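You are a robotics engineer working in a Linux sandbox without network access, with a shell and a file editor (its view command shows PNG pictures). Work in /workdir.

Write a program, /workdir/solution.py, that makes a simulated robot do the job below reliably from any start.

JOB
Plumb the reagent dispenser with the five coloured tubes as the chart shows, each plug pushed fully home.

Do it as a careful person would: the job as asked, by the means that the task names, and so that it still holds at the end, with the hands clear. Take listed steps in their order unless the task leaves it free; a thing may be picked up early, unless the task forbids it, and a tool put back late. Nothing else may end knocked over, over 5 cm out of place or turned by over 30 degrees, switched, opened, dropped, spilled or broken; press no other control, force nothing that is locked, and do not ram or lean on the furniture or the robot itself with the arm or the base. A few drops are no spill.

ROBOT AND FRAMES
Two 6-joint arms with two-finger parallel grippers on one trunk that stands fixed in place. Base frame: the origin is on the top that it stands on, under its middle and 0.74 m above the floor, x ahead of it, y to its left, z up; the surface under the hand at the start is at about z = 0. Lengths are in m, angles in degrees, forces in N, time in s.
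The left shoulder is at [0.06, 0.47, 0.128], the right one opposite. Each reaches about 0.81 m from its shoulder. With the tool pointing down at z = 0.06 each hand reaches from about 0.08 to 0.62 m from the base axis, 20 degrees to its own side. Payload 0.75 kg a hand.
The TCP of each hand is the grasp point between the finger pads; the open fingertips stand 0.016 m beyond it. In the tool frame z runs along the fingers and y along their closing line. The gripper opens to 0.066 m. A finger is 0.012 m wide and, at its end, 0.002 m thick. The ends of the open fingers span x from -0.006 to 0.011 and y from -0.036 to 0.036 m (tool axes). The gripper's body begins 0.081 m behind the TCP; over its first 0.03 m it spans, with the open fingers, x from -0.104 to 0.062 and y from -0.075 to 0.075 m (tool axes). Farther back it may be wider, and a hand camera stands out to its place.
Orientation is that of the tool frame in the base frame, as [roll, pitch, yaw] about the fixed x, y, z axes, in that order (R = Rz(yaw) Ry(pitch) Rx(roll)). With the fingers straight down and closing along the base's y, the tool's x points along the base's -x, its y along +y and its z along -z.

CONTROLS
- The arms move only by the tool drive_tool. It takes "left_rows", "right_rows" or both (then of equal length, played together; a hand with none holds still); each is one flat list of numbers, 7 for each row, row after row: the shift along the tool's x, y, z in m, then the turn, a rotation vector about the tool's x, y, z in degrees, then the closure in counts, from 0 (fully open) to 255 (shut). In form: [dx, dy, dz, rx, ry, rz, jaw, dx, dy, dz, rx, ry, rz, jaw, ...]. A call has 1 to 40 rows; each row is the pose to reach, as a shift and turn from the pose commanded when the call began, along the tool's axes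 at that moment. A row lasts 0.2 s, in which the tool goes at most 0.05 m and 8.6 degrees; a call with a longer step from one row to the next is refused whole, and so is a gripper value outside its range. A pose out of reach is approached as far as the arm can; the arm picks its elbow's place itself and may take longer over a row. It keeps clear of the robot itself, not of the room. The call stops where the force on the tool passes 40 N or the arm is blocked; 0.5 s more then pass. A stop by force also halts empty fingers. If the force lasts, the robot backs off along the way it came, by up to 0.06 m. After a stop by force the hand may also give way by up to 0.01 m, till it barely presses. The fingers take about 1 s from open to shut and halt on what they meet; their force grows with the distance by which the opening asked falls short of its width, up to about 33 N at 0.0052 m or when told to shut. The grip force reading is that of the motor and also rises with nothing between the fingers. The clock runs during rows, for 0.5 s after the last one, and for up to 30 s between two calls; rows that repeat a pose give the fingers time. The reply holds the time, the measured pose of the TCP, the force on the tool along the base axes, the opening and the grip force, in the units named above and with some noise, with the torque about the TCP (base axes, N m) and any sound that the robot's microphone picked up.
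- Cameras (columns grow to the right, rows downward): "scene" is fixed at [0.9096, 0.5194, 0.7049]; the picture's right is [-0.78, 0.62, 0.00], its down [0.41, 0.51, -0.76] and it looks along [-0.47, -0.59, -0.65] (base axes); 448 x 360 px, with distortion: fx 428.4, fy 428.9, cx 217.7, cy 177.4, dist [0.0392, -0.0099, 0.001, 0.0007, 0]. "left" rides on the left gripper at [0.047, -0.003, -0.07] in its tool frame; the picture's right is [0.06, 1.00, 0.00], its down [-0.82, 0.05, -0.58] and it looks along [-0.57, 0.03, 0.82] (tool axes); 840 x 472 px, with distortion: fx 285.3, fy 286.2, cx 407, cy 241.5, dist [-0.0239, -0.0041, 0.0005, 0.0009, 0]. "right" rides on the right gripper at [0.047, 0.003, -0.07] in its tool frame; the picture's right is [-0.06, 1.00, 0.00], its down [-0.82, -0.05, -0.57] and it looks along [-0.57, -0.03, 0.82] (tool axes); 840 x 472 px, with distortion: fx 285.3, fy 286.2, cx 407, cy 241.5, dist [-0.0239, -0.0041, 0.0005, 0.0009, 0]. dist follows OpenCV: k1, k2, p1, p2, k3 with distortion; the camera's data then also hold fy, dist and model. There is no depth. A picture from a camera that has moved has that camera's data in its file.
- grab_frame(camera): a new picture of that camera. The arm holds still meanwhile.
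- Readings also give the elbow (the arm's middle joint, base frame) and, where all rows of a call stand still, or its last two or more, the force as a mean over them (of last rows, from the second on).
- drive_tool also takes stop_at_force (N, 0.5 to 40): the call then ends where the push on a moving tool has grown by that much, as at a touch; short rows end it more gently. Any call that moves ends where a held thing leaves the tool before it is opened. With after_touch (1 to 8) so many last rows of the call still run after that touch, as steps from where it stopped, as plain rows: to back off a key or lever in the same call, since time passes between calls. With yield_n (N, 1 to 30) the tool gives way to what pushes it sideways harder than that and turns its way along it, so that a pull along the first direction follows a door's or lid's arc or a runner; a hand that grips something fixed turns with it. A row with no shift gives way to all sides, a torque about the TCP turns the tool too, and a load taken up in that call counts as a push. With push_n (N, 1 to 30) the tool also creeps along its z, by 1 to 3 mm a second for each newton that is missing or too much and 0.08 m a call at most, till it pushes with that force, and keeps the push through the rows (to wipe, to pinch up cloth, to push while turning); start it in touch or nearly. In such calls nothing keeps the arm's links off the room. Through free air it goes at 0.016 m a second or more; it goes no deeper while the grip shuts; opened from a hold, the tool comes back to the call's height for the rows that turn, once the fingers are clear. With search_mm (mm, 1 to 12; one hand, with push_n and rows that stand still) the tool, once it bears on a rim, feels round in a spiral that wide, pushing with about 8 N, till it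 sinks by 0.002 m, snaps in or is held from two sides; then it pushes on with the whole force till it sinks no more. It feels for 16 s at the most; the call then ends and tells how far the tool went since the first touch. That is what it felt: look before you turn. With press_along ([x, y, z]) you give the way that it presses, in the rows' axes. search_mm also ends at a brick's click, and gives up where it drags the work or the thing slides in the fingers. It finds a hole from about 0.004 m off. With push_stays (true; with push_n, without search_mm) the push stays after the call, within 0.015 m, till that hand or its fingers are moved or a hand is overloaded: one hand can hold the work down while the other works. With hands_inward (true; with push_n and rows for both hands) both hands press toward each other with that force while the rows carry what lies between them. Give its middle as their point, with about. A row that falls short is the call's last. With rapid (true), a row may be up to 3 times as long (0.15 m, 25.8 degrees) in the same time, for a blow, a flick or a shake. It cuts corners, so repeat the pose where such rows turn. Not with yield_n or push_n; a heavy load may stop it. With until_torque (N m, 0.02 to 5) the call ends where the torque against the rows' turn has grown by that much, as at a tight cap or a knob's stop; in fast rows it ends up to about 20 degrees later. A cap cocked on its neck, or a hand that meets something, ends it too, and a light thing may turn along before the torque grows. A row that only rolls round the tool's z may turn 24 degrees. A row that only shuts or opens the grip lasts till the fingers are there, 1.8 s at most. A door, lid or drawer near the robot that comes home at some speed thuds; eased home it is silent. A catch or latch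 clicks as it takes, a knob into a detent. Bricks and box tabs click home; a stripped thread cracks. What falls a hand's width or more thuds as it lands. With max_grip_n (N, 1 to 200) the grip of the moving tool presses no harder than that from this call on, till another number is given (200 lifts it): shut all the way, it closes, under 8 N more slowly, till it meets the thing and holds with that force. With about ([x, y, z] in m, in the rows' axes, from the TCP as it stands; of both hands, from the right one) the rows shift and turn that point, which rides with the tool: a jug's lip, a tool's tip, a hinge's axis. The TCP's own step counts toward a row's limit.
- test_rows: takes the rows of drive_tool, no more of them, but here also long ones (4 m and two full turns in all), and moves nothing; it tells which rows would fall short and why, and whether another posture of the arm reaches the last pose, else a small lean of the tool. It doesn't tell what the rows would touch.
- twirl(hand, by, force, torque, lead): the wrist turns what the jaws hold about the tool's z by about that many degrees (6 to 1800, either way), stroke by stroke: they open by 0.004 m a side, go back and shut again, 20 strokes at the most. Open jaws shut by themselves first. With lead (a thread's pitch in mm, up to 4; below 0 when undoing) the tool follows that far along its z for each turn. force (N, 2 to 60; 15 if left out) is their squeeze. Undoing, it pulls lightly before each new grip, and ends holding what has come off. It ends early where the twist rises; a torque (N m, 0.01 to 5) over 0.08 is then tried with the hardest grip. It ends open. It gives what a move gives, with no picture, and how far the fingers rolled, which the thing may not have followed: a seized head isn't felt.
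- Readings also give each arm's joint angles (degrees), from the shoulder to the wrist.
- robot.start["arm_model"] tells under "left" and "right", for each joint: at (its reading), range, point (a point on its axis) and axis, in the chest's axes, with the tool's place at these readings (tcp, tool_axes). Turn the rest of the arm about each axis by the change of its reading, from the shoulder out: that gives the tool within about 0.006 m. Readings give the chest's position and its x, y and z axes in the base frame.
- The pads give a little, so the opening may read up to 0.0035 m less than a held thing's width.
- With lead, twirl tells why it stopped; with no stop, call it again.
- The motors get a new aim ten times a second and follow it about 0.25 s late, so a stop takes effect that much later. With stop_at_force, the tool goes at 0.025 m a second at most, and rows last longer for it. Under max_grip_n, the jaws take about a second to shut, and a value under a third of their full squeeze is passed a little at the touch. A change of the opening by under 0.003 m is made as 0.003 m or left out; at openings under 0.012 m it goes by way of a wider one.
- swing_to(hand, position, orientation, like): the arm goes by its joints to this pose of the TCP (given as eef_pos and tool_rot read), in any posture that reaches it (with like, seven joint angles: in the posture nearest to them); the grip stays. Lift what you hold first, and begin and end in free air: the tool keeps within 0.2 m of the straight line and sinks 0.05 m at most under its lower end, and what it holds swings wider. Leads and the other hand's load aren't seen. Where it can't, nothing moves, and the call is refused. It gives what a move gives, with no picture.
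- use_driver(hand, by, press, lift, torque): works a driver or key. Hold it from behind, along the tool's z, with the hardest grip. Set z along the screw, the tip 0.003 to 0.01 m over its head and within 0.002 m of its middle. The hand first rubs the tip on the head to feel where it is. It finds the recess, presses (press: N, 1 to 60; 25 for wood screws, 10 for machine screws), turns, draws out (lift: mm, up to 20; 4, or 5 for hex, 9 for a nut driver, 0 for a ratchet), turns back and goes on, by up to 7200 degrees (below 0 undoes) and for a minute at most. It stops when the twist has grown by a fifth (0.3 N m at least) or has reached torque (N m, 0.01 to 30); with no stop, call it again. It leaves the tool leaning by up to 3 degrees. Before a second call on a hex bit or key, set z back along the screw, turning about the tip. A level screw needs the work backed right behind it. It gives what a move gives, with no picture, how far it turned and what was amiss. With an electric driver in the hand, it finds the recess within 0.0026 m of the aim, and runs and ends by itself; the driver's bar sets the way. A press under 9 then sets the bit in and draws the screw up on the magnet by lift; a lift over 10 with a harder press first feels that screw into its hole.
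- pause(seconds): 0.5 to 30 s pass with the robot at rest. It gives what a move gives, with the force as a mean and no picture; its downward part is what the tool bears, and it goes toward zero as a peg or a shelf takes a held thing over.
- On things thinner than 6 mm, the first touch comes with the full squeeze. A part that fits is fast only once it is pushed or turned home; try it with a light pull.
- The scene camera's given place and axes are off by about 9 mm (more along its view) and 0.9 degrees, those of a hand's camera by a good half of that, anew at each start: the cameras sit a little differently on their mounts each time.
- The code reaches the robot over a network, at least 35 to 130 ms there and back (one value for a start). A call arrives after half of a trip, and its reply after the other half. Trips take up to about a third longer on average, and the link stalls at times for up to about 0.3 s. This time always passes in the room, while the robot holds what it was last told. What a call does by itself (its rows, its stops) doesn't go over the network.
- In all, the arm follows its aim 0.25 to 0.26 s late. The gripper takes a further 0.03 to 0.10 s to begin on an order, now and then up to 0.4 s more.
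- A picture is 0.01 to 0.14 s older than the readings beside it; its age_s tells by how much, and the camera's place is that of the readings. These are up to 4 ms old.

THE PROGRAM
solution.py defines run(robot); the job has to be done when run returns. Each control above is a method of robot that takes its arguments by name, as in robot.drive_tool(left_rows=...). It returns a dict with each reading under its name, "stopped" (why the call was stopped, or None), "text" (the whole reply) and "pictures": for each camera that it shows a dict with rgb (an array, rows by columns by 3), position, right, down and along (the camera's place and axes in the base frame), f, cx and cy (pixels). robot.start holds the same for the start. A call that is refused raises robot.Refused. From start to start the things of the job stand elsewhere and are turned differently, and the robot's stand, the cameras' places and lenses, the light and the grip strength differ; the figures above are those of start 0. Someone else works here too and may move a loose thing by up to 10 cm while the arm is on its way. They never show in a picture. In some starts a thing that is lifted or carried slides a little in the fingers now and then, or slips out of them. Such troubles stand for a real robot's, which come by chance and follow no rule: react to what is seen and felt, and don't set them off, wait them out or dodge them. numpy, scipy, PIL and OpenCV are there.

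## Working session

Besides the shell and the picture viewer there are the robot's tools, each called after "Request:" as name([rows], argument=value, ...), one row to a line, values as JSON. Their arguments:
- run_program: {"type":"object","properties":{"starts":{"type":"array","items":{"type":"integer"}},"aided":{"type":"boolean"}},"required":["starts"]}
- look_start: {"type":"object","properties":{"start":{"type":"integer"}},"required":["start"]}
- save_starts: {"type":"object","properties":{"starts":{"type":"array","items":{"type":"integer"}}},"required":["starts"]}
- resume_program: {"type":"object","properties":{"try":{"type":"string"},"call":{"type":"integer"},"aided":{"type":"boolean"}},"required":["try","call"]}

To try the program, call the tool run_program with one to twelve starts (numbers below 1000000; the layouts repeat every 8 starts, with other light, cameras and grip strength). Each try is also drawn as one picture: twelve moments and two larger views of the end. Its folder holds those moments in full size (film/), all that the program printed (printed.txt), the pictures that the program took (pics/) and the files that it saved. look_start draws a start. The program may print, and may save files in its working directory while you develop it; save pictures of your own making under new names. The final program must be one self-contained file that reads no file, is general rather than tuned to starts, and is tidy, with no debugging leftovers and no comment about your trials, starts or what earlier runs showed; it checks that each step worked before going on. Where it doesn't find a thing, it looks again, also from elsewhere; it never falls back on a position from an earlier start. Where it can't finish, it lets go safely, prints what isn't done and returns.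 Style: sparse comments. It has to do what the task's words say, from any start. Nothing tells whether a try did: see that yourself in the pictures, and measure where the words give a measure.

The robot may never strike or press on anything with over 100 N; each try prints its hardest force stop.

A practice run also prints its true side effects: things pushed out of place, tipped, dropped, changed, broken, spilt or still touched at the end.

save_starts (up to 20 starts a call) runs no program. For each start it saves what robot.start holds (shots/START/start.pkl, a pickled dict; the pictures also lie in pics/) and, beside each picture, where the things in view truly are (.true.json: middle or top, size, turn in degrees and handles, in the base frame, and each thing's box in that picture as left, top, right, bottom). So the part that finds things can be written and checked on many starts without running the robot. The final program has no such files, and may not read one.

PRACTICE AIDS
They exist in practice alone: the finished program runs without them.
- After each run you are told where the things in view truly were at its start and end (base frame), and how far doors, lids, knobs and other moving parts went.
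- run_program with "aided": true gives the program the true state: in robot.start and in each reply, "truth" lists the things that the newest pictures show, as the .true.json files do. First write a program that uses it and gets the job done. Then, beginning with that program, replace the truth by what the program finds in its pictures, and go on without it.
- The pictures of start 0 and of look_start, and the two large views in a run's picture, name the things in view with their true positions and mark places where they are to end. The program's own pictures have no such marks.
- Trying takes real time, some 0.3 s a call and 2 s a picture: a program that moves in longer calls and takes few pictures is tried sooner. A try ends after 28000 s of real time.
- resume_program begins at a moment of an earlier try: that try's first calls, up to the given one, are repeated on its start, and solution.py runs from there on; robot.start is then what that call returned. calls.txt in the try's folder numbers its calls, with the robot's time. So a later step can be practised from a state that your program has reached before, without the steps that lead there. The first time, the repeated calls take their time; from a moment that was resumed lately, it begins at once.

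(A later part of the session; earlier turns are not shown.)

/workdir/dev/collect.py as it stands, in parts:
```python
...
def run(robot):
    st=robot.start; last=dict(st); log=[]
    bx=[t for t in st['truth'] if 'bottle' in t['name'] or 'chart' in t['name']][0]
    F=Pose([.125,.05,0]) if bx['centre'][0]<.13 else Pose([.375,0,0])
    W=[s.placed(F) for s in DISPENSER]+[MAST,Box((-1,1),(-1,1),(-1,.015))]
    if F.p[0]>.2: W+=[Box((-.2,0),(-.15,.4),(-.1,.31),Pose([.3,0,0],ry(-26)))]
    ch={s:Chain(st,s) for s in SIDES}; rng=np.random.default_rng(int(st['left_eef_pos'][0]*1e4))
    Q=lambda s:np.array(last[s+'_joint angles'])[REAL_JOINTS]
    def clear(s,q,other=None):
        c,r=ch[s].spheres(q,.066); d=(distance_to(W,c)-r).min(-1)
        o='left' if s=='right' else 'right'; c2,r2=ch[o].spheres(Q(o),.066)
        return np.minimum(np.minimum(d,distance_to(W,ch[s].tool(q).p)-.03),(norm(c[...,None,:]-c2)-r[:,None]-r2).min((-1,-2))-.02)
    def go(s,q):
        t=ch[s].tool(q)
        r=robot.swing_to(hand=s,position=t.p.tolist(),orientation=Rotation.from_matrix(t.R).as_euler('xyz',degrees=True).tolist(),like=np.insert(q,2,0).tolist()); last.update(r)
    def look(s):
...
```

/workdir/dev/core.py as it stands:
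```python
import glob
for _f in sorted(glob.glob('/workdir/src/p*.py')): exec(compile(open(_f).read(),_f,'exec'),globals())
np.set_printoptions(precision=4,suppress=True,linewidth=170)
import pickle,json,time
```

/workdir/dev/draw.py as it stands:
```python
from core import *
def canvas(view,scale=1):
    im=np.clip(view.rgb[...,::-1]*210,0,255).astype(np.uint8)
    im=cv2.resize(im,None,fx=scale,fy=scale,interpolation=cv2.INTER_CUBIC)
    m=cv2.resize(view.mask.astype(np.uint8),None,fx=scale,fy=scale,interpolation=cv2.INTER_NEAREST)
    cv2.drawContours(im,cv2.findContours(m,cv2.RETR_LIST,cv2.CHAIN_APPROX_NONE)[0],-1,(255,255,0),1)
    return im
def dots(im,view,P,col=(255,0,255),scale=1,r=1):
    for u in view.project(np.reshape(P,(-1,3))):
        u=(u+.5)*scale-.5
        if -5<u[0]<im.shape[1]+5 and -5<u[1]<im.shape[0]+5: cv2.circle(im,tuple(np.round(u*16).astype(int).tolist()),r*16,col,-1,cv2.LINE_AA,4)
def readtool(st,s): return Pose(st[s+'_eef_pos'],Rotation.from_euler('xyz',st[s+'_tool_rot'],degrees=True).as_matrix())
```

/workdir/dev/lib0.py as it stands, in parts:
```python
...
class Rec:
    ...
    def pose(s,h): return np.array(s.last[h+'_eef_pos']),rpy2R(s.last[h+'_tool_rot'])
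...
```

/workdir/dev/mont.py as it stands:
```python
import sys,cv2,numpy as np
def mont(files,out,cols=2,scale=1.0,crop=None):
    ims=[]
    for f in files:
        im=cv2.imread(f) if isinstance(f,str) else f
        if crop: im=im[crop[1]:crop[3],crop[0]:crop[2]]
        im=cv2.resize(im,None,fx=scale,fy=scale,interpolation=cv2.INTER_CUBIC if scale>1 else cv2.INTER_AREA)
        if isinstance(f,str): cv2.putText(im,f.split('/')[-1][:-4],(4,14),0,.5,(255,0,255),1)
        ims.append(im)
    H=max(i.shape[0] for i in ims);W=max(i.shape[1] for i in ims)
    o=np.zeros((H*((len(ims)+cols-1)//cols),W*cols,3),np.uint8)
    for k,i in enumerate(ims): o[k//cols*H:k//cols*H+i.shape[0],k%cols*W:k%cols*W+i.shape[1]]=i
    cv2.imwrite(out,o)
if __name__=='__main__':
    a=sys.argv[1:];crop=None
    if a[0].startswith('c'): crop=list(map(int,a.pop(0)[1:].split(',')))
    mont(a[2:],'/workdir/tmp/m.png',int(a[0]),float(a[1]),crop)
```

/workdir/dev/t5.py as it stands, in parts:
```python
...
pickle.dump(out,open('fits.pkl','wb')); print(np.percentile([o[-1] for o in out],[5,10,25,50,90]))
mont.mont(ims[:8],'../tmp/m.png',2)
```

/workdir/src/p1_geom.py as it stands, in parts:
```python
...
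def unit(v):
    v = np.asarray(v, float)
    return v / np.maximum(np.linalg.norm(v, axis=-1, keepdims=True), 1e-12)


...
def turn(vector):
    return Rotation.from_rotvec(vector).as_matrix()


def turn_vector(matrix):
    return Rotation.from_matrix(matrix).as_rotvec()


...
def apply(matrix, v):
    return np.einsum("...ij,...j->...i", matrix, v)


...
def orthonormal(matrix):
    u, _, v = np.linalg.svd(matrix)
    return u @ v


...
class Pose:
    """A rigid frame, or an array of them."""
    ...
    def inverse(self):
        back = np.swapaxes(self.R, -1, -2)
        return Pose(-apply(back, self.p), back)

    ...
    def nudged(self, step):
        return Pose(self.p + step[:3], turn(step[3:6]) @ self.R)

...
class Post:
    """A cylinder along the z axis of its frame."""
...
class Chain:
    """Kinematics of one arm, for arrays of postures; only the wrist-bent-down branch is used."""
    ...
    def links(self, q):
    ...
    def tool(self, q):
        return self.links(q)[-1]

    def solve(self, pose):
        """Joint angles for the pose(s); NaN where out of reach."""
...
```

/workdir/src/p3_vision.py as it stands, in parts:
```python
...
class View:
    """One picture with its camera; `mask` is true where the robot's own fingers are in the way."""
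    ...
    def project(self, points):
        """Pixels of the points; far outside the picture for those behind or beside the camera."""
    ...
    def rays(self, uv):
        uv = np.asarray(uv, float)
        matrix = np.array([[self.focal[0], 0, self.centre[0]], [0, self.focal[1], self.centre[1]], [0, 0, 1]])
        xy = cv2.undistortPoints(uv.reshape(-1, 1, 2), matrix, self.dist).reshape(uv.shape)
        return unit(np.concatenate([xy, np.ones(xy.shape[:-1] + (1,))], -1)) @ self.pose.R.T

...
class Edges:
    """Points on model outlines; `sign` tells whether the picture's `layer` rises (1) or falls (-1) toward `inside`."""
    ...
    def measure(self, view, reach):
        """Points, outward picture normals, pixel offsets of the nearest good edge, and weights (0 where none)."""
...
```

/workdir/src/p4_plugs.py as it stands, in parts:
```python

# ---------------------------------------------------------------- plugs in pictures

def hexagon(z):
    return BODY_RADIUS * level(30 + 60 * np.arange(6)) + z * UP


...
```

```bash
cd /workdir; cat dev/ba2.py; ls start0/pics; cat start0/pics/000_left.json; ls shots/0/pics; python3 -c "
import json;d=json.load(open('shots/0/pics/000_scene.true.json'));print(json.dumps(d)[:3000])"
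```

```text
import core
from draw import *
fits={(r,i):(Pose(p,R),n,s) for r,i,p,R,n,s in pickle.load(open('fits.pkl','rb'))}
items=[]
for run in ('007_start9','007_start7','007_start2'):
    D=pickle.load(open(f'../runs/{run}/cal.pkl','rb')); F=Pose(D['F']); T={}
    for e in D['log']:
        for t in e['truth']:
            if 'tube' in t['name']: T[t['name'].split()[0]]=t
    P={}
    for e in D['log']:
        for t in e['truth']:
            if 'plug' in t['name']:
                col=t['name'].split()[0]; c=np.array(t['centre']); k=np.array(T[col]['corners']); k=k[norm(k-c).argmin()]; ax=c-k; ax[2]=0
                P[tuple(t['centre'])]=(col,plug_frame(c-F.p-unit(ax)*.001,ax))
    D['P']=list(P.values())
    for i,e in enumerate(D['log']):
        pose,n,sh=fits[run,i]
        if n>150 and sh>.55:
            v=View(e['pic']); mask_fingers(v,readtool(e['st'],e['side']).inverse()@v.pose,.066,8)
            for k in [WHITE,CHROMA]+list(HUES)[:5]: v.layers[k]=v.layer(k).astype(np.float16)
            v.layers.pop('hsv'); v.rgb=None
            items.append(dict(v=v.at(pose.shifted(-F.p)),cam=(run,e['side']),run=run,i=i,P=D['P'],st=e['st'],read=v.pose,F=F.p))
    del D
core.sample=lambda im,uv,s=core.sample: s(im.astype(np.float32),uv)
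names=[];ix=lambda n:(names.append(n) if n not in names else 0) or names.index(n)
for it in range(7):
    rows=[];reach=(3,3,2,2,1.5,1.5,1.5)[it]
    for k,e in enumerate(items):
        v=e['v'];eye=v.pose.p
        def add(g,dis,frame=Pose()):
            pts,n,off,w=g.placed(frame).measure(v,reach)
            if not len(pts): return
            J=v.pixel_rates(pts,n,eye); cols={('pose',k,a):-J[:,a] for a in range(6)}
            cols['f',e['cam']]=np.sum(n*(v.project(pts)-v.centre),1)
            for nm,d in dis(frame.into(pts)).items(): cols[nm]=np.sum(J[:,:3]*(d@frame.R.T),1)
            rows.append(([ix(c) for c in cols],np.array(list(cols.values())).T,off,w/(1+(off/(reach/3))**2)**2))
        vis=lambda g:g.only(~hidden_by(core.DISPENSER[1:],eye,g.points))
        for nm,b in (('valve',core.VALVE),('pump',core.PUMP)):
            add(vis(Edges(*box_outline(b,eye,.005),WHITE,-1,.5)),lambda p:{(nm,s,a):(np.abs(p[:,a]-(b.lo,b.hi)[s][a])<1e-6)[:,None]*np.eye(3)[a] for s in (0,1) for a in range(3) if (s,a)!=(0,2)})
        rad=lambda p,c:unit((p-np.r_[c.xy,0])*[1,1,0]); lev=lambda p,z:(np.abs(p[:,2]-z)<1e-6)[:,None]*UP
        for c in core.CAPS: add(vis(Edges(*post_outline(c,eye,28),CHROMA,1,.4)),lambda p:{'capr':rad(p,c),'cap0':lev(p,c.z[0]),'cap1':lev(p,c.z[1])})
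        for nm,c in zip(PORTS,core.COLLARS):
            top=np.r_[c.xy,c.z[1]]; base={} if nm in 'ABC' else {('y',nm):np.array([0,1.,0]),('z',nm[:4] if len(nm)>1 and nm[0]!='v' else 'v'):UP}
            if nm=='nozzle': base['nx']=np.array([1.,0,0])
            add(vis(Edges(*post_outline(c,eye,24,whole_top=nm!='nozzle'),WHITE,1)),lambda p:{**base,'colr':rad(p,c),'colh':-lev(p,c.z[0])})
            if eye[2]>top[2]+.02: add(vis(Edges(*circle(top,core.BORE_RADIUS,12)[:2],top,WHITE,-1)),lambda p:{**base,'borer':rad(p,c)})
        for j,(col,fr) in enumerate(e['P']):
            if v.depth(fr.p)<.04 or hidden_by(core.DISPENSER,eye,fr.p[None])[0]: continue
            b,s=plug_edges(fr.into(eye),col); key=(e['run'],j)
            mv=lambda p:{('px',key):np.array([0,1.,0]),('pz',key):UP,('pa',key):np.cross([1.,0,0],p),'plugz':fr.R.T@UP}
            add(b,lambda p:{**mv(p),'bodyr':p*[1,1,0]/core.BODY_RADIUS,'bodyh':lev(p,core.BODY_HALF)-lev(p,-core.BODY_HALF)},fr)
            add(s,lambda p:{**mv(p),'sleever':unit(p*[1,1,0])},fr)
    H=np.zeros((len(names),)*2);g=np.zeros(len(names))
    for c,J,off,w in rows: H[np.ix_(c,c)]+=J.T*w@J; g[c]+=J.T*w@off
    for i,n in enumerate(names): H[i,i]+=1/.01**2
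    x=dict(zip(names,np.linalg.solve(H,g))); X=lambda n:x.get(n,0)
    for k,e in enumerate(items):
        e['v']=e['v'].at(e['v'].pose.nudged(np.array([X(('pose',k,a)) for a in range(6)]))); e['v'].focal=e['v'].focal*(1+X(('f',e['cam'])))
    for run in set(e['run'] for e in items):
        P=[e for e in items if e['run']==run][0]['P']
        for j,(col,fr) in enumerate(P):
            key=(run,j); P[j]=(col,(fr@Pose([0,X(('px',key)),X(('pz',key))],turn([X(('pa',key)),0,0]))).shifted(X('plugz')*UP))
    for nm,b in (('valve',core.VALVE),('pump',core.PUMP)):
        b.lo+=[X((nm,0,a)) for a in range(3)]; b.hi+=[X((nm,1,a)) for a in range(3)]
    for c in core.CAPS: c.radius+=X('capr'); c.z+=[X('cap0'),X('cap1')]
    for nm,c in zip(PORTS,core.COLLARS):
        c.radius+=X('colr'); c.z[0]-=X('colh')
        if nm not in 'ABC': c.xy[1]+=X(('y',nm)); c.z+=X(('z',nm[:4] if len(nm)>1 and nm[0]!='v' else 'v'))
        if nm=='nozzle': c.xy[0]+=X('nx')
    core.BORE_RADIUS+=X('borer'); core.BODY_RADIUS+=X('bodyr'); core.BODY_HALF+=X('bodyh'); core.SLEEVE.radius+=X('sleever')
    off=np.concatenate([r[2] for r in rows]);w=np.concatenate([r[3] for r in rows]); print(it,len(off),w.sum().round(),np.sqrt((w*off**2).sum()/w.sum()).round(3),flush=True)
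np.set_printoptions(precision=2)
for b in (core.VALVE,core.PUMP): print(b.lo*1e3,b.hi*1e3)
print('cap',core.CAPS[0].radius,core.CAPS[0].z*1e3); print([(n,c.xy*1e3,c.z*1e3) for n,c in zip(PORTS,core.COLLARS)],core.COLLARS[0].radius,core.BORE_RADIUS)
print('plug',core.BODY_RADIUS,core.BODY_HALF,core.SLEEVE.radius); print({e['cam']:e['v'].focal[0].round(1) for e in items})
for run in set(e['run'] for e in items): print(run,[tuple((fr.p*1e3+[e for e in items if e['run']==run][0]['F']*1e3).round(1).tolist()) for c,fr in [e for e in items if e['run']==run][0]['P']])
pickle.dump([dict(cam=e['cam'],i=e['i'],true=(e['v'].pose.p+e['F'],e['v'].pose.R),read=(e['read'].p,e['read'].R),st=e['st']) for e in items],open('ba2.pkl','wb'))
000_left.json
000_left.png
000_right.json
000_right.png
000_scene.json
000_scene.png
{"position": [0.2939, 0.093, 0.3303], "right": [-0.0556, 0.9983, 0.0187], "down": [0.8249, 0.0354, 0.5642], "along": [0.5626, 0.0469, -0.8254], "f": 285.3, "cx": 407.0, "cy": 241.5, "fy": 286.2, "dist": [-0.0239, -0.0041, 0.0005, 0.0009, 0], "model": "radial", "age_s": 0.023}000_left.json
000_left.png
000_left.true.json
000_right.json
000_right.png
000_right.true.json
000_scene.json
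000_scene.png
000_scene.true.json
{"time_s": 0.0, "things": [{"name": "red tube", "centre": [0.557, -0.225, 0.005], "corners": [[0.48, -0.161, 0.007], [0.607, -0.3, 0.004], [0.631, -0.279, 0.002], [0.497, -0.134, 0.008]], "top_z": 0.013, "box": [105, 174, 184, 195]}, {"name": "red plug", "centre": [0.486, -0.119, 0.008], "size": [0.014, 0.016, 0.04], "yaw": -143.0, "tilt": 90, "foot_top_z": [-0.002, 0.018], "box": [184, 191, 201, 200]}, {"name": "red plug", "centre": [0.468, -0.147, 0.007], "size": [0.014, 0.016, 0.04], "yaw": 143.0, "tilt": 90, "foot_top_z": [0.0, 0.014], "box": [184, 183, 201, 190]}, {"name": "yellow tube", "centre": [0.462, 0.119, 0.003], "corners": [[0.43, 0.202, 0.002], [0.467, 0.019, 0.007], [0.502, 0.027, 0.007], [0.459, 0.206, 0.002]], "top_z": 0.007, "box": [225, 225, 308, 281]}, {"name": "yellow plug", "centre": [0.506, 0.009, 0.007], "size": [0.014, 0.016, 0.04], "yaw": -62.0, "tilt": 90, "foot_top_z": [0.0, 0.014], "box": [211, 226, 226, 236]}, {"name": "yellow plug", "centre": [0.471, 0.001, 0.007], "size": [0.014, 0.016, 0.04], "yaw": -86.0, "tilt": 90, "foot_top_z": [0.0, 0.014], "box": [221, 217, 237, 227]}, {"name": "blue tube", "centre": [0.563, 0.24, 0.003], "corners": [[0.548, 0.291, 0.002], [0.545, 0.172, 0.007], [0.581, 0.172, 0.007], [0.578, 0.292, 0.002]], "top_z": 0.007, "box": [241, 289, 300, 350]}, {"name": "blue plug", "centre": [0.581, 0.153, 0.007], "size": [0.014, 0.016, 0.04], "yaw": -86.0, "tilt": 90, "foot_top_z": [0.0, 0.014], "box": [227, 285, 242, 301]}, {"name": "blue plug", "centre": [0.545, 0.153, 0.007], "size": [0.014, 0.016, 0.04], "yaw": -86.0, "tilt": 90, "foot_top_z": [0.0, 0.014], "box": [241, 276, 256, 292]}, {"name": "green tube", "centre": [0.56, 0.034, 0.003], "corners": [[0.541, 0.084, 0.002], [0.549, -0.03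, 0.007], [0.585, -0.027, 0.007], [0.568, 0.086, 0.002]], "top_z": 0.007, "box": [179, 229, 228, 269]}, {"name": "green plug", "centre": [0.587, -0.046, 0.007], "size": [0.014, 0.016, 0.04], "yaw": -82.0, "tilt": 90, "foot_top_z": [0.0, 0.014], "box": [168, 227, 182, 239]}, {"name": "green plug", "centre": [0.551, -0.049, 0.007], "size": [0.014, 0.016, 0.04], "yaw": -72.0, "tilt": 90, "foot_top_z": [0.0, 0.014], "box": [180, 219, 194, 231]}, {"name": "orange tube", "centre": [0.555, -0.241, 0.006], "corners": [[0.527, -0.289, 0.003], [0.551, -0.297, 0.002], [0.593, -0.181, 0.008], [0.559, -0.171, 0.008]], "top_z": 0.009, "box": [130, 168, 156, 200]}, {"name": "orange plug", "centre": [0.6, -0.163, 0.008], "size": [0.014, 0.016, 0.04], "yaw": 154.0, "tilt": 89, "foot_top_z": [-0.001, 0.016], "box": [137, 200, 147, 213]}, {"name": "orange plug", "centre": [0.567, -0.154, 0.008], "size": [0.014, 0.016, 0.04], "yaw": 157.0, "tilt": 90, "foot_top_z": [-0.002, 0.018], "box": [152, 195, 160, 209]}, {"name": "rinse bottle", "centre": [0.375, -0.157, 0.064], "size": [0.056, 0.056, 0.111], "yaw": 90.0, "tilt": 0, "foot_top_z": [0.008, 0.119], "box": [208, 132, 228, 173]}]}
```

View /workdir/start0/pics/000_scene.png

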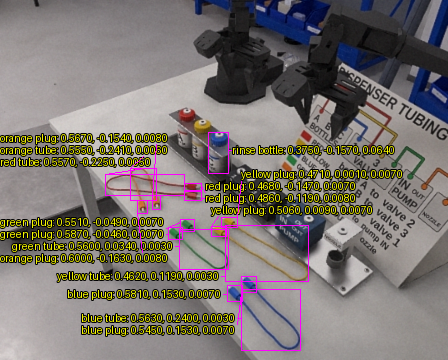

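View /workdir/start0/pics/000_left.png

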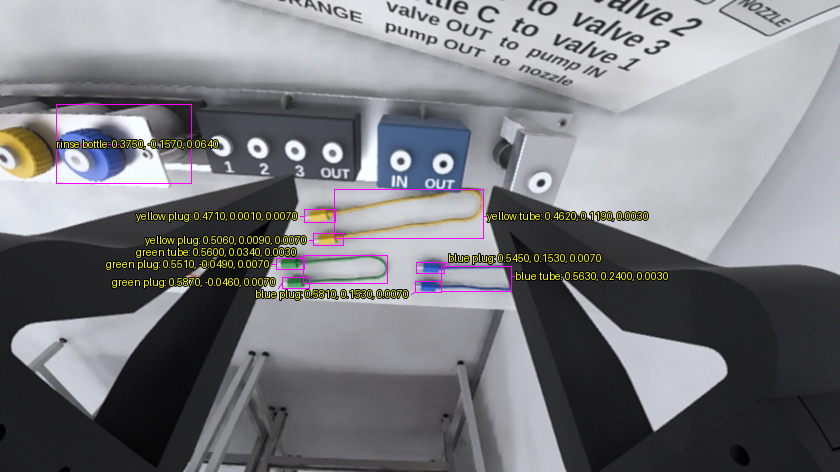

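```bash
cd /workdir; cat > src/p2_model.py <<'EOF'


# ---------------------------------------------------------------- the things, in their own frames

# Dispenser frame: on the table under the row of ports, x to its front, y from the bottles to the nozzle.
PORTS = {"bottle A": (-0.293, 0.119), "bottle B": (-0.225, 0.119), "bottle C": (-0.157, 0.119),
         "valve 1": (-0.072, 0.060), "valve 2": (-0.036, 0.060), "valve 3": (0.0, 0.060), "valve OUT": (0.036, 0.060),
         "pump IN": (0.102, 0.072), "pump OUT": (0.142, 0.072), "nozzle": (0.222, 0.106)}
COLLAR_RADIUS, COLLAR_HEIGHT, BORE_RADIUS = 0.0095, 0.0055, 0.0033
CAP_RADIUS, CAP_Z = 0.0204, (0.098, 0.1125)
PLATE = Box((-0.045, 0.045), (-0.36, 0.284), (0, 0.005))
VALVE = Box((-0.0305, 0.0305), (-0.0925, 0.056), (0.005, 0.053))
PUMP = Box((-0.0303, 0.0303), (0.08, 0.1643), (0.005, 0.0652))
RACK = Box((-0.03, 0.03), (-0.338, -0.112), (0.005, 0.097))
NOZZLE_HEAD = Box((-0.037, 0.021), (0.202, 0.242), (0.085, 0.1))
NOZZLE_STAND = Box((-0.037, 0.018), (0.206, 0.238), (0.005, 0.085))
CAPS = [Post((0, y), CAP_RADIUS, CAP_Z) for name, (y, _) in PORTS.items() if name.startswith("bottle")]
COLLARS = [Post((0, y), COLLAR_RADIUS, (z - COLLAR_HEIGHT, z)) for y, z in PORTS.values()]
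DISPENSER = [PLATE, VALVE, PUMP, RACK, NOZZLE_HEAD, NOZZLE_STAND] + CAPS + COLLARS
MAST = Post((0, 0), 0.05, (0, 1.0))

# Plug frame: in the middle of the hexagonal body, z toward the nose, y through two corners of the hexagon.
BODY_HALF, BODY_RADIUS, BODY_FLAT = 0.0105, 0.008, 0.007
NOSE = Post((0, 0), 0.003, (BODY_HALF, 0.0205))
SLEEVE = Post((0, 0), 0.0034, (-0.0185, -BODY_HALF))
TUBE_RADIUS = 0.002
EOF
cat > dev/ke.py <<'EOF'
from draw import *
from scipy.optimize import least_squares
B=pickle.load(open('ba2.pkl','rb'))
starts={r:pickle.load(open(f'../runs/{r}/cal.pkl','rb'))['start'] for r in set(b['cam'][0] for b in B)}
for s in starts.values(): s.pop('pictures')
pickle.dump(starts,open('ba2_starts.pkl','wb'))
for cam in sorted(set(b['cam'] for b in B)):
    E=[b for b in B if b['cam']==cam]; side=cam[1]; ch=Chain(starts[cam[0]],side)
    q=np.array([np.array(b['st'][side+'_joint angles'])[REAL_JOINTS] for b in E])
    rt=[readtool(b['st'],side) for b in E]; rt=Pose([t.p for t in rt],[t.R for t in rt])
    rd=Pose([b['read'][0] for b in E],[b['read'][1] for b in E]); tr=Pose([b['true'][0] for b in E],[b['true'][1] for b in E])
    M=rt.inverse()@rd; M0=Pose(M.p.mean(0),orthonormal(M.R.mean(0)))
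    q2=ch.solve(rd@M0.inverse())
    print(cam,len(E),'mount sd',M.p.std(0)*1e3,'q diff',(q2-q).std(0),(q2-q).mean(0))
    q=q2
    def model(x):
        return ch.tool(q+x[:6])@M0@Pose(x[6:9]*1e-3,turn(np.radians(x[9:12])))
    def res(x):
        m=model(x); return np.c_[(tr.p-m.p)*1e3,np.degrees(turn_vector(np.swapaxes(m.R,1,2)@tr.R))*3]
    r=least_squares(lambda x:np.r_[res(x).ravel(),x*.02],np.zeros(12),loss='soft_l1')
    print('  x',r.x.round(2)); print('  rms',np.sqrt((res(r.x)**2).mean(0))/[1,1,1,3,3,3], 'before',np.sqrt((res(0*r.x)**2).mean(0))/[1,1,1,3,3,3])
EOF
cd dev; python3 ke.py
```

```text
('007_start2', 'left') 14 mount sd [0.1463 0.245  0.2246] q diff [0.0266 0.0354 0.0559 0.1001 0.0662 0.0779] [-0.0041 -0.0453  0.0464  0.0268 -0.0723  0.0359]
  x [ 0.21  0.17  0.04 -0.16 -0.22 -3.12  3.93 -8.45 -3.07  0.15  0.04 -0.13]
  rms [0.3112 0.5147 0.596  0.1493 0.0938 0.0746] before [5.2304 8.6789 5.792  0.2055 1.8779 2.604 ]
('007_start2', 'right') 21 mount sd [0.773  0.738  0.2575] q diff [0.0874 0.1053 0.165  0.0808 0.093  0.1027] [-0.0403 -0.2121  0.31   -0.0346 -0.0672 -0.0037]
  x [ 0.35  0.73 -1.04 -1.44  1.09  0.06  0.23  1.04 10.64 -0.24  0.2  -0.03]
  rms [1.0191 1.1764 0.9373 0.1167 0.1112 0.1246] before [4.2282 7.1143 7.2658 1.2113 1.1489 0.5291]
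('007_start7', 'left') 22 mount sd [0.1796 0.2262 0.154 ] q diff [0.033  0.0462 0.0553 0.0534 0.0518 0.0587] [ 0.0175  0.0388 -0.1047  0.0146  0.0998  0.0626]
  x [ 0.78  0.57 -0.63 -2.84  0.8   0.69 -1.72 -1.74 -1.92  0.14 -0.62  0.47]
  rms [0.6344 1.105  0.9889 0.1595 0.1711 0.1813] before [2.7502 2.75   3.1657 2.5628 1.4971 1.4054]
('007_start7', 'right') 21 mount sd [1.0449 1.0386 0.5078] q diff [0.1004 0.0715 0.1719 0.0677 0.144  0.0988] [-0.1436 -0.3077  0.4208  0.0442 -0.0716 -0.1414]
  x [ 0.76  0.7  -1.13 -2.46  0.87 -2.38 -1.64  0.08 -2.36  0.02  0.3  -1.02]
  rms [0.8362 0.9517 1.1163 0.1773 0.1665 0.15  ] before [5.003  3.1052 2.7361 2.0509 2.3678 3.869 ]
('007_start9', 'left') 22 mount sd [0.1945 0.248  0.1908] q diff [0.0531 0.0538 0.0741 0.062  0.0847 0.0828] [-0.0106 -0.0359 -0.0037 -0.0593 -0.0138  0.0427]
  x [  1.14   0.63  -0.62  -2.46  -0.3   -0.12  -0.43   0.14 -14.87   0.4   -0.08   0.48]
  rms [1.2988 0.9785 0.8851 0.2201 0.1832 0.1897] before [8.6982 7.1103 9.9314 2.0339 1.7331 1.6577]
('007_start9', 'right') 15 mount sd [0.6441 0.5055 0.2219] q diff [0.2313 0.0781 0.1545 0.1782 0.08   0.1804] [ 0.0167  0.1067 -0.1753 -0.0163  0.0259  0.1379]
  x [ 1.03 -0.24  0.83 -0.43 -2.85  1.36  0.62  0.83 12.14  0.15 -0.59  0.72]
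  rms [3.0681 1.9555 2.5126 0.5895 0.3031 0.7589] before [10.9593 12.8449  8.8698  1.6701  2.1259  0.7756]
```

```bash
cd /workdir/dev; cat > ke2.py <<'EOF'
from draw import *
from scipy.optimize import least_squares
B=pickle.load(open('ba2.pkl','rb')); starts=pickle.load(open('ba2_starts.pkl','rb'))
def torques(ch,q):
    def U(q):
        upper,rolled,elbow,wrist,tool=ch.links(q)
        hand=tool.p+apply(tool.R,np.array([-0.02,0,-0.1]))
        return 9.81*(0.8*(ch.shoulder[2]+.7*(elbow[...,2]-ch.shoulder[2]))+0.7*(elbow[...,2]+wrist[...,2])/2+0.8*hand[...,2])
    return -np.stack([(U(q+d)-U(q-d))/np.radians(2*.01) for d in np.eye(6)*.01],-1)
for cam in sorted(set(b['cam'] for b in B)):
    E=[b for b in B if b['cam']==cam]; side=cam[1]; ch=Chain(starts[cam[0]],side)
    rt=[readtool(b['st'],side) for b in E]; rt=Pose([t.p for t in rt],[t.R for t in rt])
    rd=Pose([b['read'][0] for b in E],[b['read'][1] for b in E]); tr=Pose([b['true'][0] for b in E],[b['true'][1] for b in E])
    M=rt.inverse()@rd; M0=Pose(M.p.mean(0),orthonormal(M.R.mean(0)))
    q=ch.solve(rd@M0.inverse()); T=torques(ch,q)
    def model(x):
        return ch.tool(q+x[:6]+T*np.r_[0,x[12:17]]+np.tanh(T/.03)*np.r_[0,0,0,x[17:20]])@M0@Pose(x[6:9]*1e-3,turn(np.radians(x[9:12])))
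    def res(x):
        m=model(x); return np.c_[(tr.p-m.p)*1e3,np.degrees(turn_vector(np.swapaxes(m.R,1,2)@tr.R))*3]
    r=least_squares(lambda x:np.r_[res(x).ravel(),x*.05],np.zeros(20),loss='soft_l1',f_scale=.5)
    print(cam,'  x',r.x[:12].round(2),'flex',r.x[12:17].round(2),'lash',r.x[17:].round(2)); print('  med',1.48*np.median(np.abs(res(r.x)),0)/[1,1,1,3,3,3],'T',T.mean(0).round(2),T.std(0).round(2))
EOF
python3 ke2.py
```

```text
('007_start2', 'left')   x [ 0.21 -0.05 -1.06 -0.2   1.1  -3.13  3.98 -8.56 -2.97  0.15  0.06 -0.15] flex [ 0.05  0.3  -0.38 -0.1  -0.24] lash [ 0.07 -1.26 -0.04]
  med [0.3501 0.7272 0.3356 0.1345 0.0527 0.0766] T [ 0.    3.81  3.6  -0.14  0.24  0.  ] [0.   1.06 0.1  0.23 0.11 0.02]
('007_start2', 'right')   x [ 0.36  1.12 -1.71 -1.47  1.04  0.06  0.23  1.13 10.04 -0.22  0.17 -0.06] flex [-0.05  0.21  0.03 -0.61 -0.75] lash [-0.07  0.04  0.11]
  med [1.1685 1.3098 0.421  0.1    0.1548 0.1378] T [ 0.    6.41  3.33 -0.17 -0.01  0.  ] [0.   1.49 0.17 0.27 0.16 0.02]
('007_start7', 'left')   x [ 0.78  0.69 -1.41 -2.84  0.83  0.72 -1.8  -1.84 -1.9   0.13 -0.64  0.47] flex [-0.02  0.22 -0.33 -0.3   3.41] lash [ 0.09  0.05 -0.22]
  med [0.769  1.1491 0.7576 0.0966 0.1009 0.1257] T [ 0.    3.94  3.36 -0.13  0.01  0.01] [0.   2.02 0.18 0.25 0.18 0.02]
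('007_start7', 'right')   x [ 0.78  1.07 -1.95 -2.49  0.85 -2.43 -1.72  0.09 -2.69 -0.05  0.26 -0.97] flex [-0.06  0.25  0.12  0.15 -1.27] lash [-0.06 -0.04  0.07]
  med [1.0247 0.8611 0.4025 0.1685 0.1916 0.1763] T [ 0.    5.11  3.32 -0.24 -0.04  0.  ] [0.   2.27 0.24 0.21 0.23 0.02]
('007_start9', 'left')   x [  1.16   0.69  -0.24  -2.46  -0.35  -0.09  -0.41   0.32 -15.02   0.4   -0.08   0.48] flex [-0.01 -0.11 -0.06 -0.65 -0.87] lash [0.01 0.13 0.1 ]
  med [1.4355 0.6839 0.837  0.1367 0.1572 0.1347] T [ 0.    4.12  3.24 -0.07 -0.09  0.01] [0.   1.94 0.18 0.33 0.16 0.02]
('007_start9', 'right')   x [ 1.14 -0.31  0.12  0.23 -2.75  1.19 -0.04  0.62 12.4   0.01 -0.84  0.98] flex [-0.01  0.23  1.29 -1.72 -0.26] lash [ 0.35  0.42 -0.01]
  med [1.0995 1.2462 1.7522 0.352  0.23   0.3591] T [ 0.    4.76  3.43 -0.34  0.07  0.01] [0.   2.71 0.25 0.23 0.24 0.02]
```

```bash
cd /workdir/dev; cat > fs.py <<'EOF'
from draw import *
import mont
from scipy.optimize import least_squares
B=pickle.load(open('ba2.pkl','rb')); starts=pickle.load(open('ba2_starts.pkl','rb')); out=[]; ims=[]
for run in sorted(starts):
  D=pickle.load(open(f'../runs/{run}/cal.pkl','rb'))
  for side in SIDES:
    E=[b for b in B if b['cam']==(run,side)]; ch=Chain(starts[run],side)
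    rt=[readtool(b['st'],side) for b in E]; rt=Pose([t.p for t in rt],[t.R for t in rt])
    rd=Pose([b['read'][0] for b in E],[b['read'][1] for b in E]); tr=Pose([b['true'][0] for b in E],[b['true'][1] for b in E])
    M=rt.inverse()@rd; M0=Pose(M.p.mean(0),orthonormal(M.R.mean(0))); q=ch.solve(rd@M0.inverse())
    mount=lambda x:M0@Pose(x[6:9]*1e-3,turn(np.radians(x[9:12])))
    def res(x):
        m=ch.tool(q+x[:6])@mount(x); return np.c_[(tr.p-m.p)*1e3,np.degrees(turn_vector(np.swapaxes(m.R,1,2)@tr.R))*3]
    r=least_squares(lambda x:np.r_[res(x).ravel(),x[:6]*.02,x[6:9]*.02,x[9:]*.2],np.zeros(12),loss='soft_l1')
    pics=[e['pic'] for e in D['log'] if e['side']==side]
    st=np.sort(np.array([p['rgb'] for p in pics]),0)[int(len(pics)*.7)]
    p=dict(pics[0],rgb=st); out.append(dict(cam=(run,side),pic=p,M0=(M0.p,M0.R),M=(mount(r.x).p,mount(r.x).R),w=np.mean([b['st'][side+'_width'] for b in E]),wsd=np.std([b['st'][side+'_width'] for b in E])))
    print(out[-1]['cam'],M0.p,out[-1]['w'],out[-1]['wsd'])
    ims.append(np.ascontiguousarray((255*(st[120:400,150:670,::-1]/255.)**.6).astype(np.uint8)))
pickle.dump(out,open('fs.pkl','wb')); mont.mont(ims,'../tmp/m.png',2,1.4)
EOF
python3 fs.py
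```

```text
('007_start2', 'left') [ 0.0473 -0.0029 -0.07  ] 0.06610000000000002 1.3877787807814457e-17
('007_start2', 'right') [ 0.0475  0.0031 -0.0699] 0.06610000000000002 1.3877787807814457e-17
('007_start7', 'left') [ 0.0473 -0.0028 -0.07  ] 0.06600000000000002 1.3877787807814457e-17
('007_start7', 'right') [ 0.0477  0.0028 -0.0699] 0.06600000000000002 1.3877787807814457e-17
('007_start9', 'left') [ 0.0457 -0.0028 -0.0676] 0.06600000000000002 1.3877787807814457e-17
('007_start9', 'right') [ 0.047   0.0021 -0.0696] 0.06600000000000003 2.7755575615628914e-17
```

View /workdir/tmp/m.png

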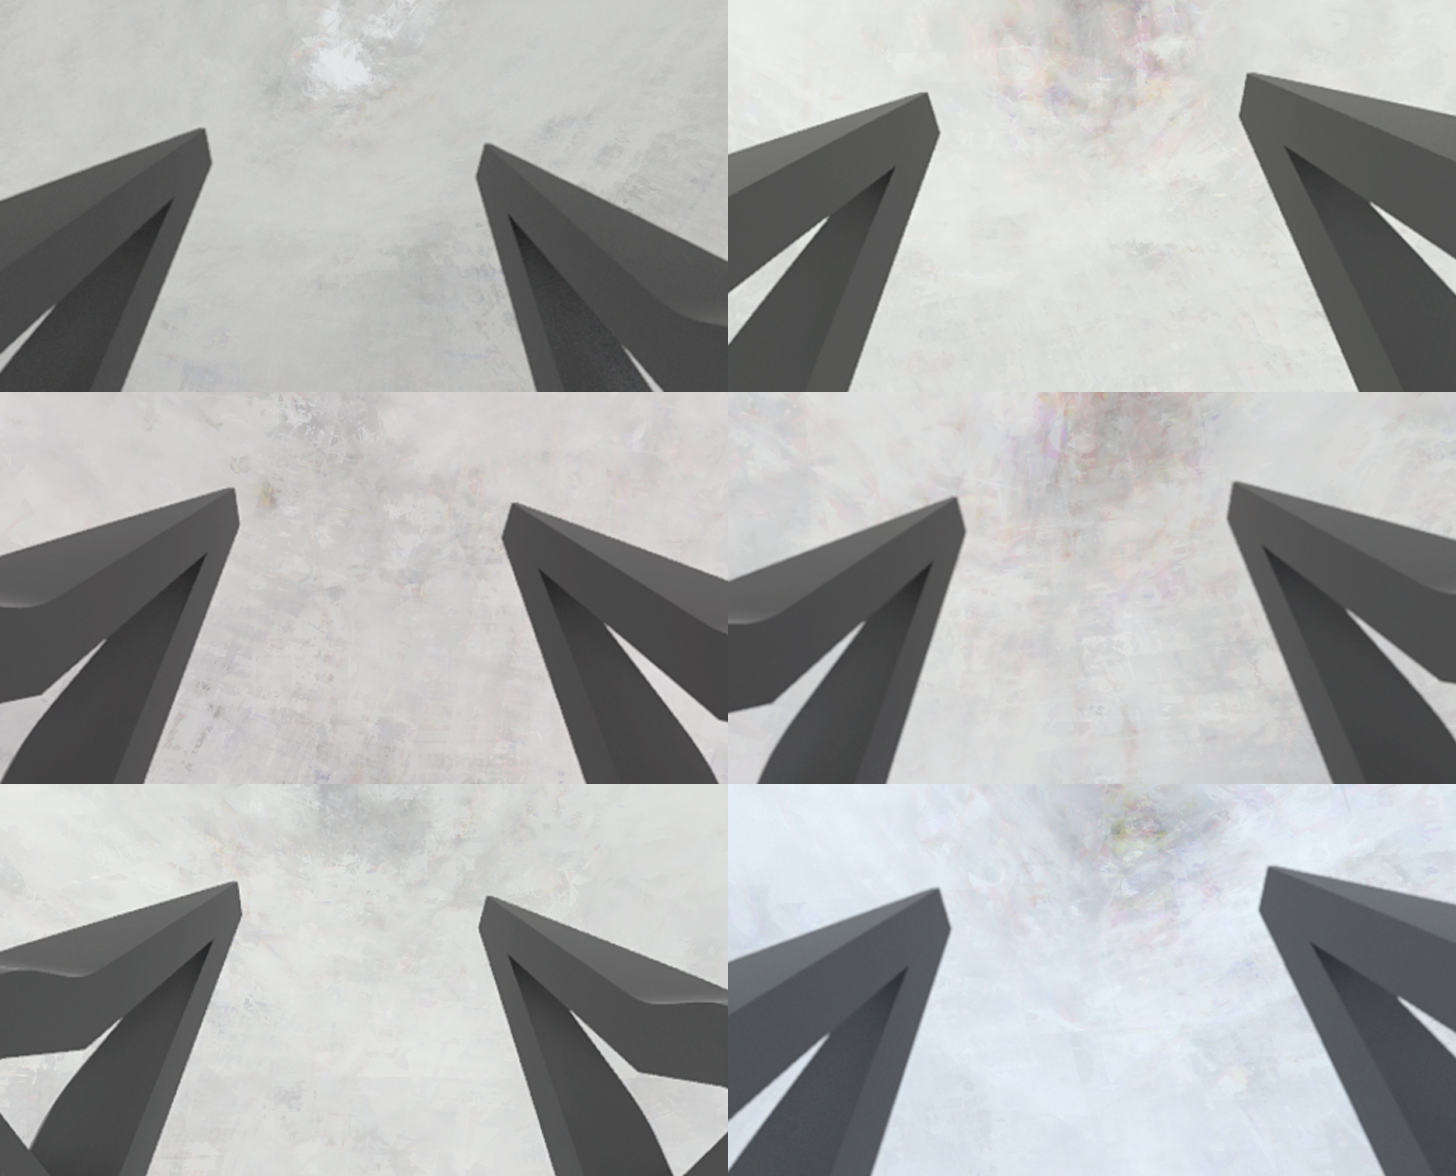

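```bash
cd /workdir/dev; cat > fs2.py <<'EOF'
from draw import *
from scipy.optimize import least_squares
import mont
S=pickle.load(open('fs.pkl','rb'))
def lines(m,g):
    xa,xb,z0,e0,t0,x1,e1,x2,e2=m*1e-3
    L=[((xa,e0,z0),(xb,e0,z0)),((xb,e0,z0),(x1,e1,-.025)),((xa,e0+t0,z0),(x2,e2,-.025))]
    return [np.array(l)*[1,s,1]+[0,s*g/2,0] for s in (-1,1) for l in L]
m0=np.array([5,-5,16,0,1.2,-20,2,18,21.]); m=m0.copy(); X=np.zeros((6,6))
V=[View(s['pic']) for s in S]
def mount(s,x): return Pose(*s['M']).nudged(np.r_[x[:3]*1e-3,np.radians(x[3:])])
for k,(s,v) in enumerate(zip(S,V)):
    best=None
    for r in np.arange(-4,4,.5):
        M=Pose((0,0,0),rz(r))@Pose(*s['M']); sc=0
        for l in lines(m,s['w']):
            P=np.linspace(l[0],l[1],12)[1:-1]; e=Edges(P,np.tile(unit(l[1]-l[0]),(10,1)),np.array([0,np.sign(l[0][1])*(.036),0.]),WHITE,-1).measure(v.at(M),12); sc+=np.sum(e[3]/(1+(e[2]/4)**2))
        if best is None or sc>best[0]: best=(sc,M)
    s['M']=(best[1].p,best[1].R)
for reach in (14,10,6,4,3,2):
    obs=[]
    for k,(s,v) in enumerate(zip(S,V)):
        w=v.at(mount(s,X[k]))
        for j,l in enumerate(lines(m,s['w'])):
            P=np.linspace(l[0],l[1],12)[2:-2] if j%3==0 else np.linspace(l[0],l[1],30)[2:]
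            pts,n,off,wt=Edges(P,np.tile(unit(l[1]-l[0]),(len(P),1)),np.array([0,np.sign(l[0][1])*(.036),0.]),WHITE,-1).measure(w,reach)
            obs.append((k,j,(w.project(pts)+off[:,None]*n)[wt>.5]))
    def res(x):
        m=x[:9]; X=x[9:].reshape(6,6); r=[]
        for k,j,uv in obs:
            if not len(uv): continue
            w=V[k].at(mount(S[k],X[k])); l=lines(m,S[k]['w'])[j]; n=unit(np.cross(l[0]-w.pose.p,l[1]-w.pose.p)); r.append(w.rays(uv)@n*285)
        return np.concatenate(r)
    def pri(x):
        X=x[9:].reshape(6,6); o=[]
        for s,a in zip(S,X):
            p=s['M'][0]; o+=[(a[:3]-np.cross([0,0,np.radians(a[5])],p)*1e3)/[.5,.5,1.2],a[3:5]/.15,[a[5]/3]]
        return np.r_[(x[:9]-m0)/[2,2,2,1,1,3,2,3,4],np.concatenate(o)]*.7
    r=least_squares(lambda x:np.r_[res(x),pri(x)],np.r_[m,X.ravel()],loss='soft_l1'); m=r.x[:9]; X=r.x[9:].reshape(6,6)
    print(reach,len(res(r.x)),res(r.x).std().round(3),m.round(2))
print(X.round(2))
for s,x in zip(S,X):
    d=Pose(*s['M0']).inverse()@mount(s,x); print(s['cam'],(d.p*1e3).round(1),np.degrees(turn_vector(d.R)).round(2))
EOF
python3 fs2.py
```

```text
14 715 0.306 [  7.48  -2.85  17.23   0.76   1.49 -17.73   4.75  15.66  21.52]
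10 768 0.087 [  7.54  -2.71  17.2    0.66   1.4  -17.91   4.84  15.68  21.4 ]
6 768 0.087 [  7.53  -2.71  17.2    0.67   1.41 -17.88   4.83  15.68  21.39]
4 768 0.087 [  7.53  -2.71  17.2    0.67   1.41 -17.88   4.83  15.68  21.38]
3 768 0.087 [  7.53  -2.71  17.2    0.67   1.41 -17.88   4.83  15.68  21.39]
2 768 0.087 [  7.53  -2.71  17.2    0.67   1.41 -17.88   4.83  15.68  21.39]
[[-0.49 -0.22  1.25 -0.06  0.03  0.02]
 [ 0.19  0.86 -0.17  0.11 -0.01  1.61]
 [-0.44 -0.63 -0.72 -0.06 -0.   -0.23]
 [-0.38  0.44 -0.52  0.08 -0.04  0.56]
 [-0.05 -0.24 -1.56 -0.07  0.01 -0.24]
 [ 1.9  -2.41  1.58 -0.07 -0.04 -0.42]]
('007_start2', 'left') [ 3.8 -8.8 -1.8] [0.18 0.01 0.03]
('007_start2', 'right') [ 0.1  0.9 10.4] [-0.26 -0.04  0.1 ]
('007_start7', 'left') [-2.6 -1.  -2.3] [ 0.13 -0.31  0.13]
('007_start7', 'right') [-0.8  0.7 -2.6] [-0.02 -0.36 -0.21]
('007_start9', 'left') [ -1.1   1.1 -16.1] [ 0.4   0.36 -0.03]
('007_start9', 'right') [-1.8 -1.5 12.4] [ 0.12 -0.34  0.5 ]
```

```bash
cd /workdir/dev; python3 - <<'EOF'
import pickle,numpy as np
d=pickle.load(open('../runs/005_start9/fr.pkl','rb'))
print(type(d),len(d)); e=d[0] if isinstance(d,list) else d
print(e if not isinstance(e,dict) else {k:(v if k not in('text','pictures') else '') for k,v in e.items()})
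print(d[5])
EOF
python3 - <<'EOF'
import json,glob
for s in range(16):
    T={}
    for f in glob.glob(f'/workdir/shots/{s}/pics/*.true.json'):
        for t in json.load(open(f))['things']:
            if 'tube' not in t['name'] and 'plug' not in t['name']: T[t['name']]=t
    print(s,[(k,t['centre'],t.get('yaw'),t.get('size')) for k,t in T.items() if 'bottle' not in k])
EOF
```

```text
<class 'list'> 106
(np.float64(0.0), 5.1, [array([ 0.1722457 ,  0.49011657,  0.30779067, -0.08426219,  0.20188971,
       -0.08911044]), array([0.23114838, 1.03804099, 0.10159297, 0.07962251, 0.05951574,
       0.19894169])], [array([ 0.21938437,  0.54933826,  0.20993117, -0.18037843,  0.2406499 ,
       -0.06216986]), array([0.27719224, 1.05951059, 0.08057485, 0.07967704, 0.05962795,
       0.15266287])], [[1.2, -0.8, 2.4], [4.1, 3.9, 0.5]])
(np.float64(1.25), 10.1, [array([ 0.96425422,  1.72769579, -0.18461258,  1.18038311,  1.4032448 ,
        1.10601449]), array([ 1.07185727,  1.41784964, -0.08186219,  1.1045991 ,  1.1315944 ,
        1.05191   ])], [array([ 1.01938437,  1.74933826, -0.29006883,  1.01962157,  1.4406499 ,
        1.23783014]), array([ 1.07719224,  1.45951059, -0.11942515,  1.17967704,  1.15962795,
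        0.95266287])], [[-6.0, 5.4, -1.3], [-3.4, -3.6, -1.7]])
0 []
1 []
2 [('tubing chart', [0.171, 0.101, 0.133], 86.0, [0.42, 0.193, 0.265])]
3 [('tubing chart', [0.188, 0.148, 0.133], 89.0, [0.42, 0.193, 0.265])]
4 []
5 []
6 []
7 []
8 []
9 []
10 [('tubing chart', [0.171, 0.101, 0.133], 86.0, [0.42, 0.193, 0.265])]
11 [('tubing chart', [0.188, 0.148, 0.133], 89.0, [0.42, 0.193, 0.265])]
12 []
13 []
14 []
15 []
```

```bash
cd /workdir/dev; cat > fr2.py <<'EOF'
from draw import *
def run(robot):
    st=robot.start; ch={s:Chain(st,s) for s in SIDES}; rng=np.random.default_rng(1); log=[]
    sg={'left':1,'right':-1}
    for post in (([.40,.2,.2],rz(80)@ry(127)),([.52,.12,.1],rz(-30)@ry(130)),([.30,.25,.12],rz(-20)@ry(170))):
        cmd={}
        for s in SIDES:
            m=np.diag([1,sg[s],1]); R=m@post[1]@m
            if post[0][0]==.40: R=m@rz(-80)@ry(127)@m
            q=ch[s].solve(Pose(m@post[0],R)); t=ch[s].tool(q)
            r=robot.swing_to(hand=s,position=t.p.tolist(),orientation=Rotation.from_matrix(t.R).as_euler('xyz',degrees=True).tolist(),like=np.insert(q,2,0).tolist()); cmd[s]=q
        home=dict(cmd); r=robot.pause(seconds=.5)
        log.append(dict(kind='swing',n=0,t=r['time'],cmd=dict(cmd),q={s:ch[s].solve(readtool(r,s)) for s in SIDES}))
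        for k in range(50):
            n=(2,5,10)[k%3]; rows={}
            for s in SIDES:
                new=home[s]+rng.uniform(-1,1,6)*[.8,1.2,1.2,1.2,1.2,1.2]
                P=ch[s].tool(cmd[s]).inverse()@ch[s].tool(cmd[s]+(1-(1-np.arange(1,n+1)/n)**2)[:,None]*(new-cmd[s])); cmd[s]=new
                rows[s+'_rows']=np.c_[P.p,np.degrees(turn_vector(P.R)),np.zeros(n)].ravel().tolist()
            r=robot.drive_tool(**rows)
            log.append(dict(kind='move',n=n,t=r['time'],cmd=dict(cmd),q={s:ch[s].solve(readtool(r,s)) for s in SIDES}))
            if k%5==4:
                r=robot.pause(seconds=2); log.append(dict(kind='pause',n=0,t=r['time'],cmd=dict(cmd),q={s:ch[s].solve(readtool(r,s)) for s in SIDES}))
    pickle.dump(log,open('fr.pkl','wb')); print(r['text']); print({k:v for k,v in r.items() if k!='text'})
EOF
cat > ../solution.py <<'EOF'
import sys; sys.path.insert(0,'/workdir/dev')
from fr2 import run
EOF
```

```text
(no output)
```

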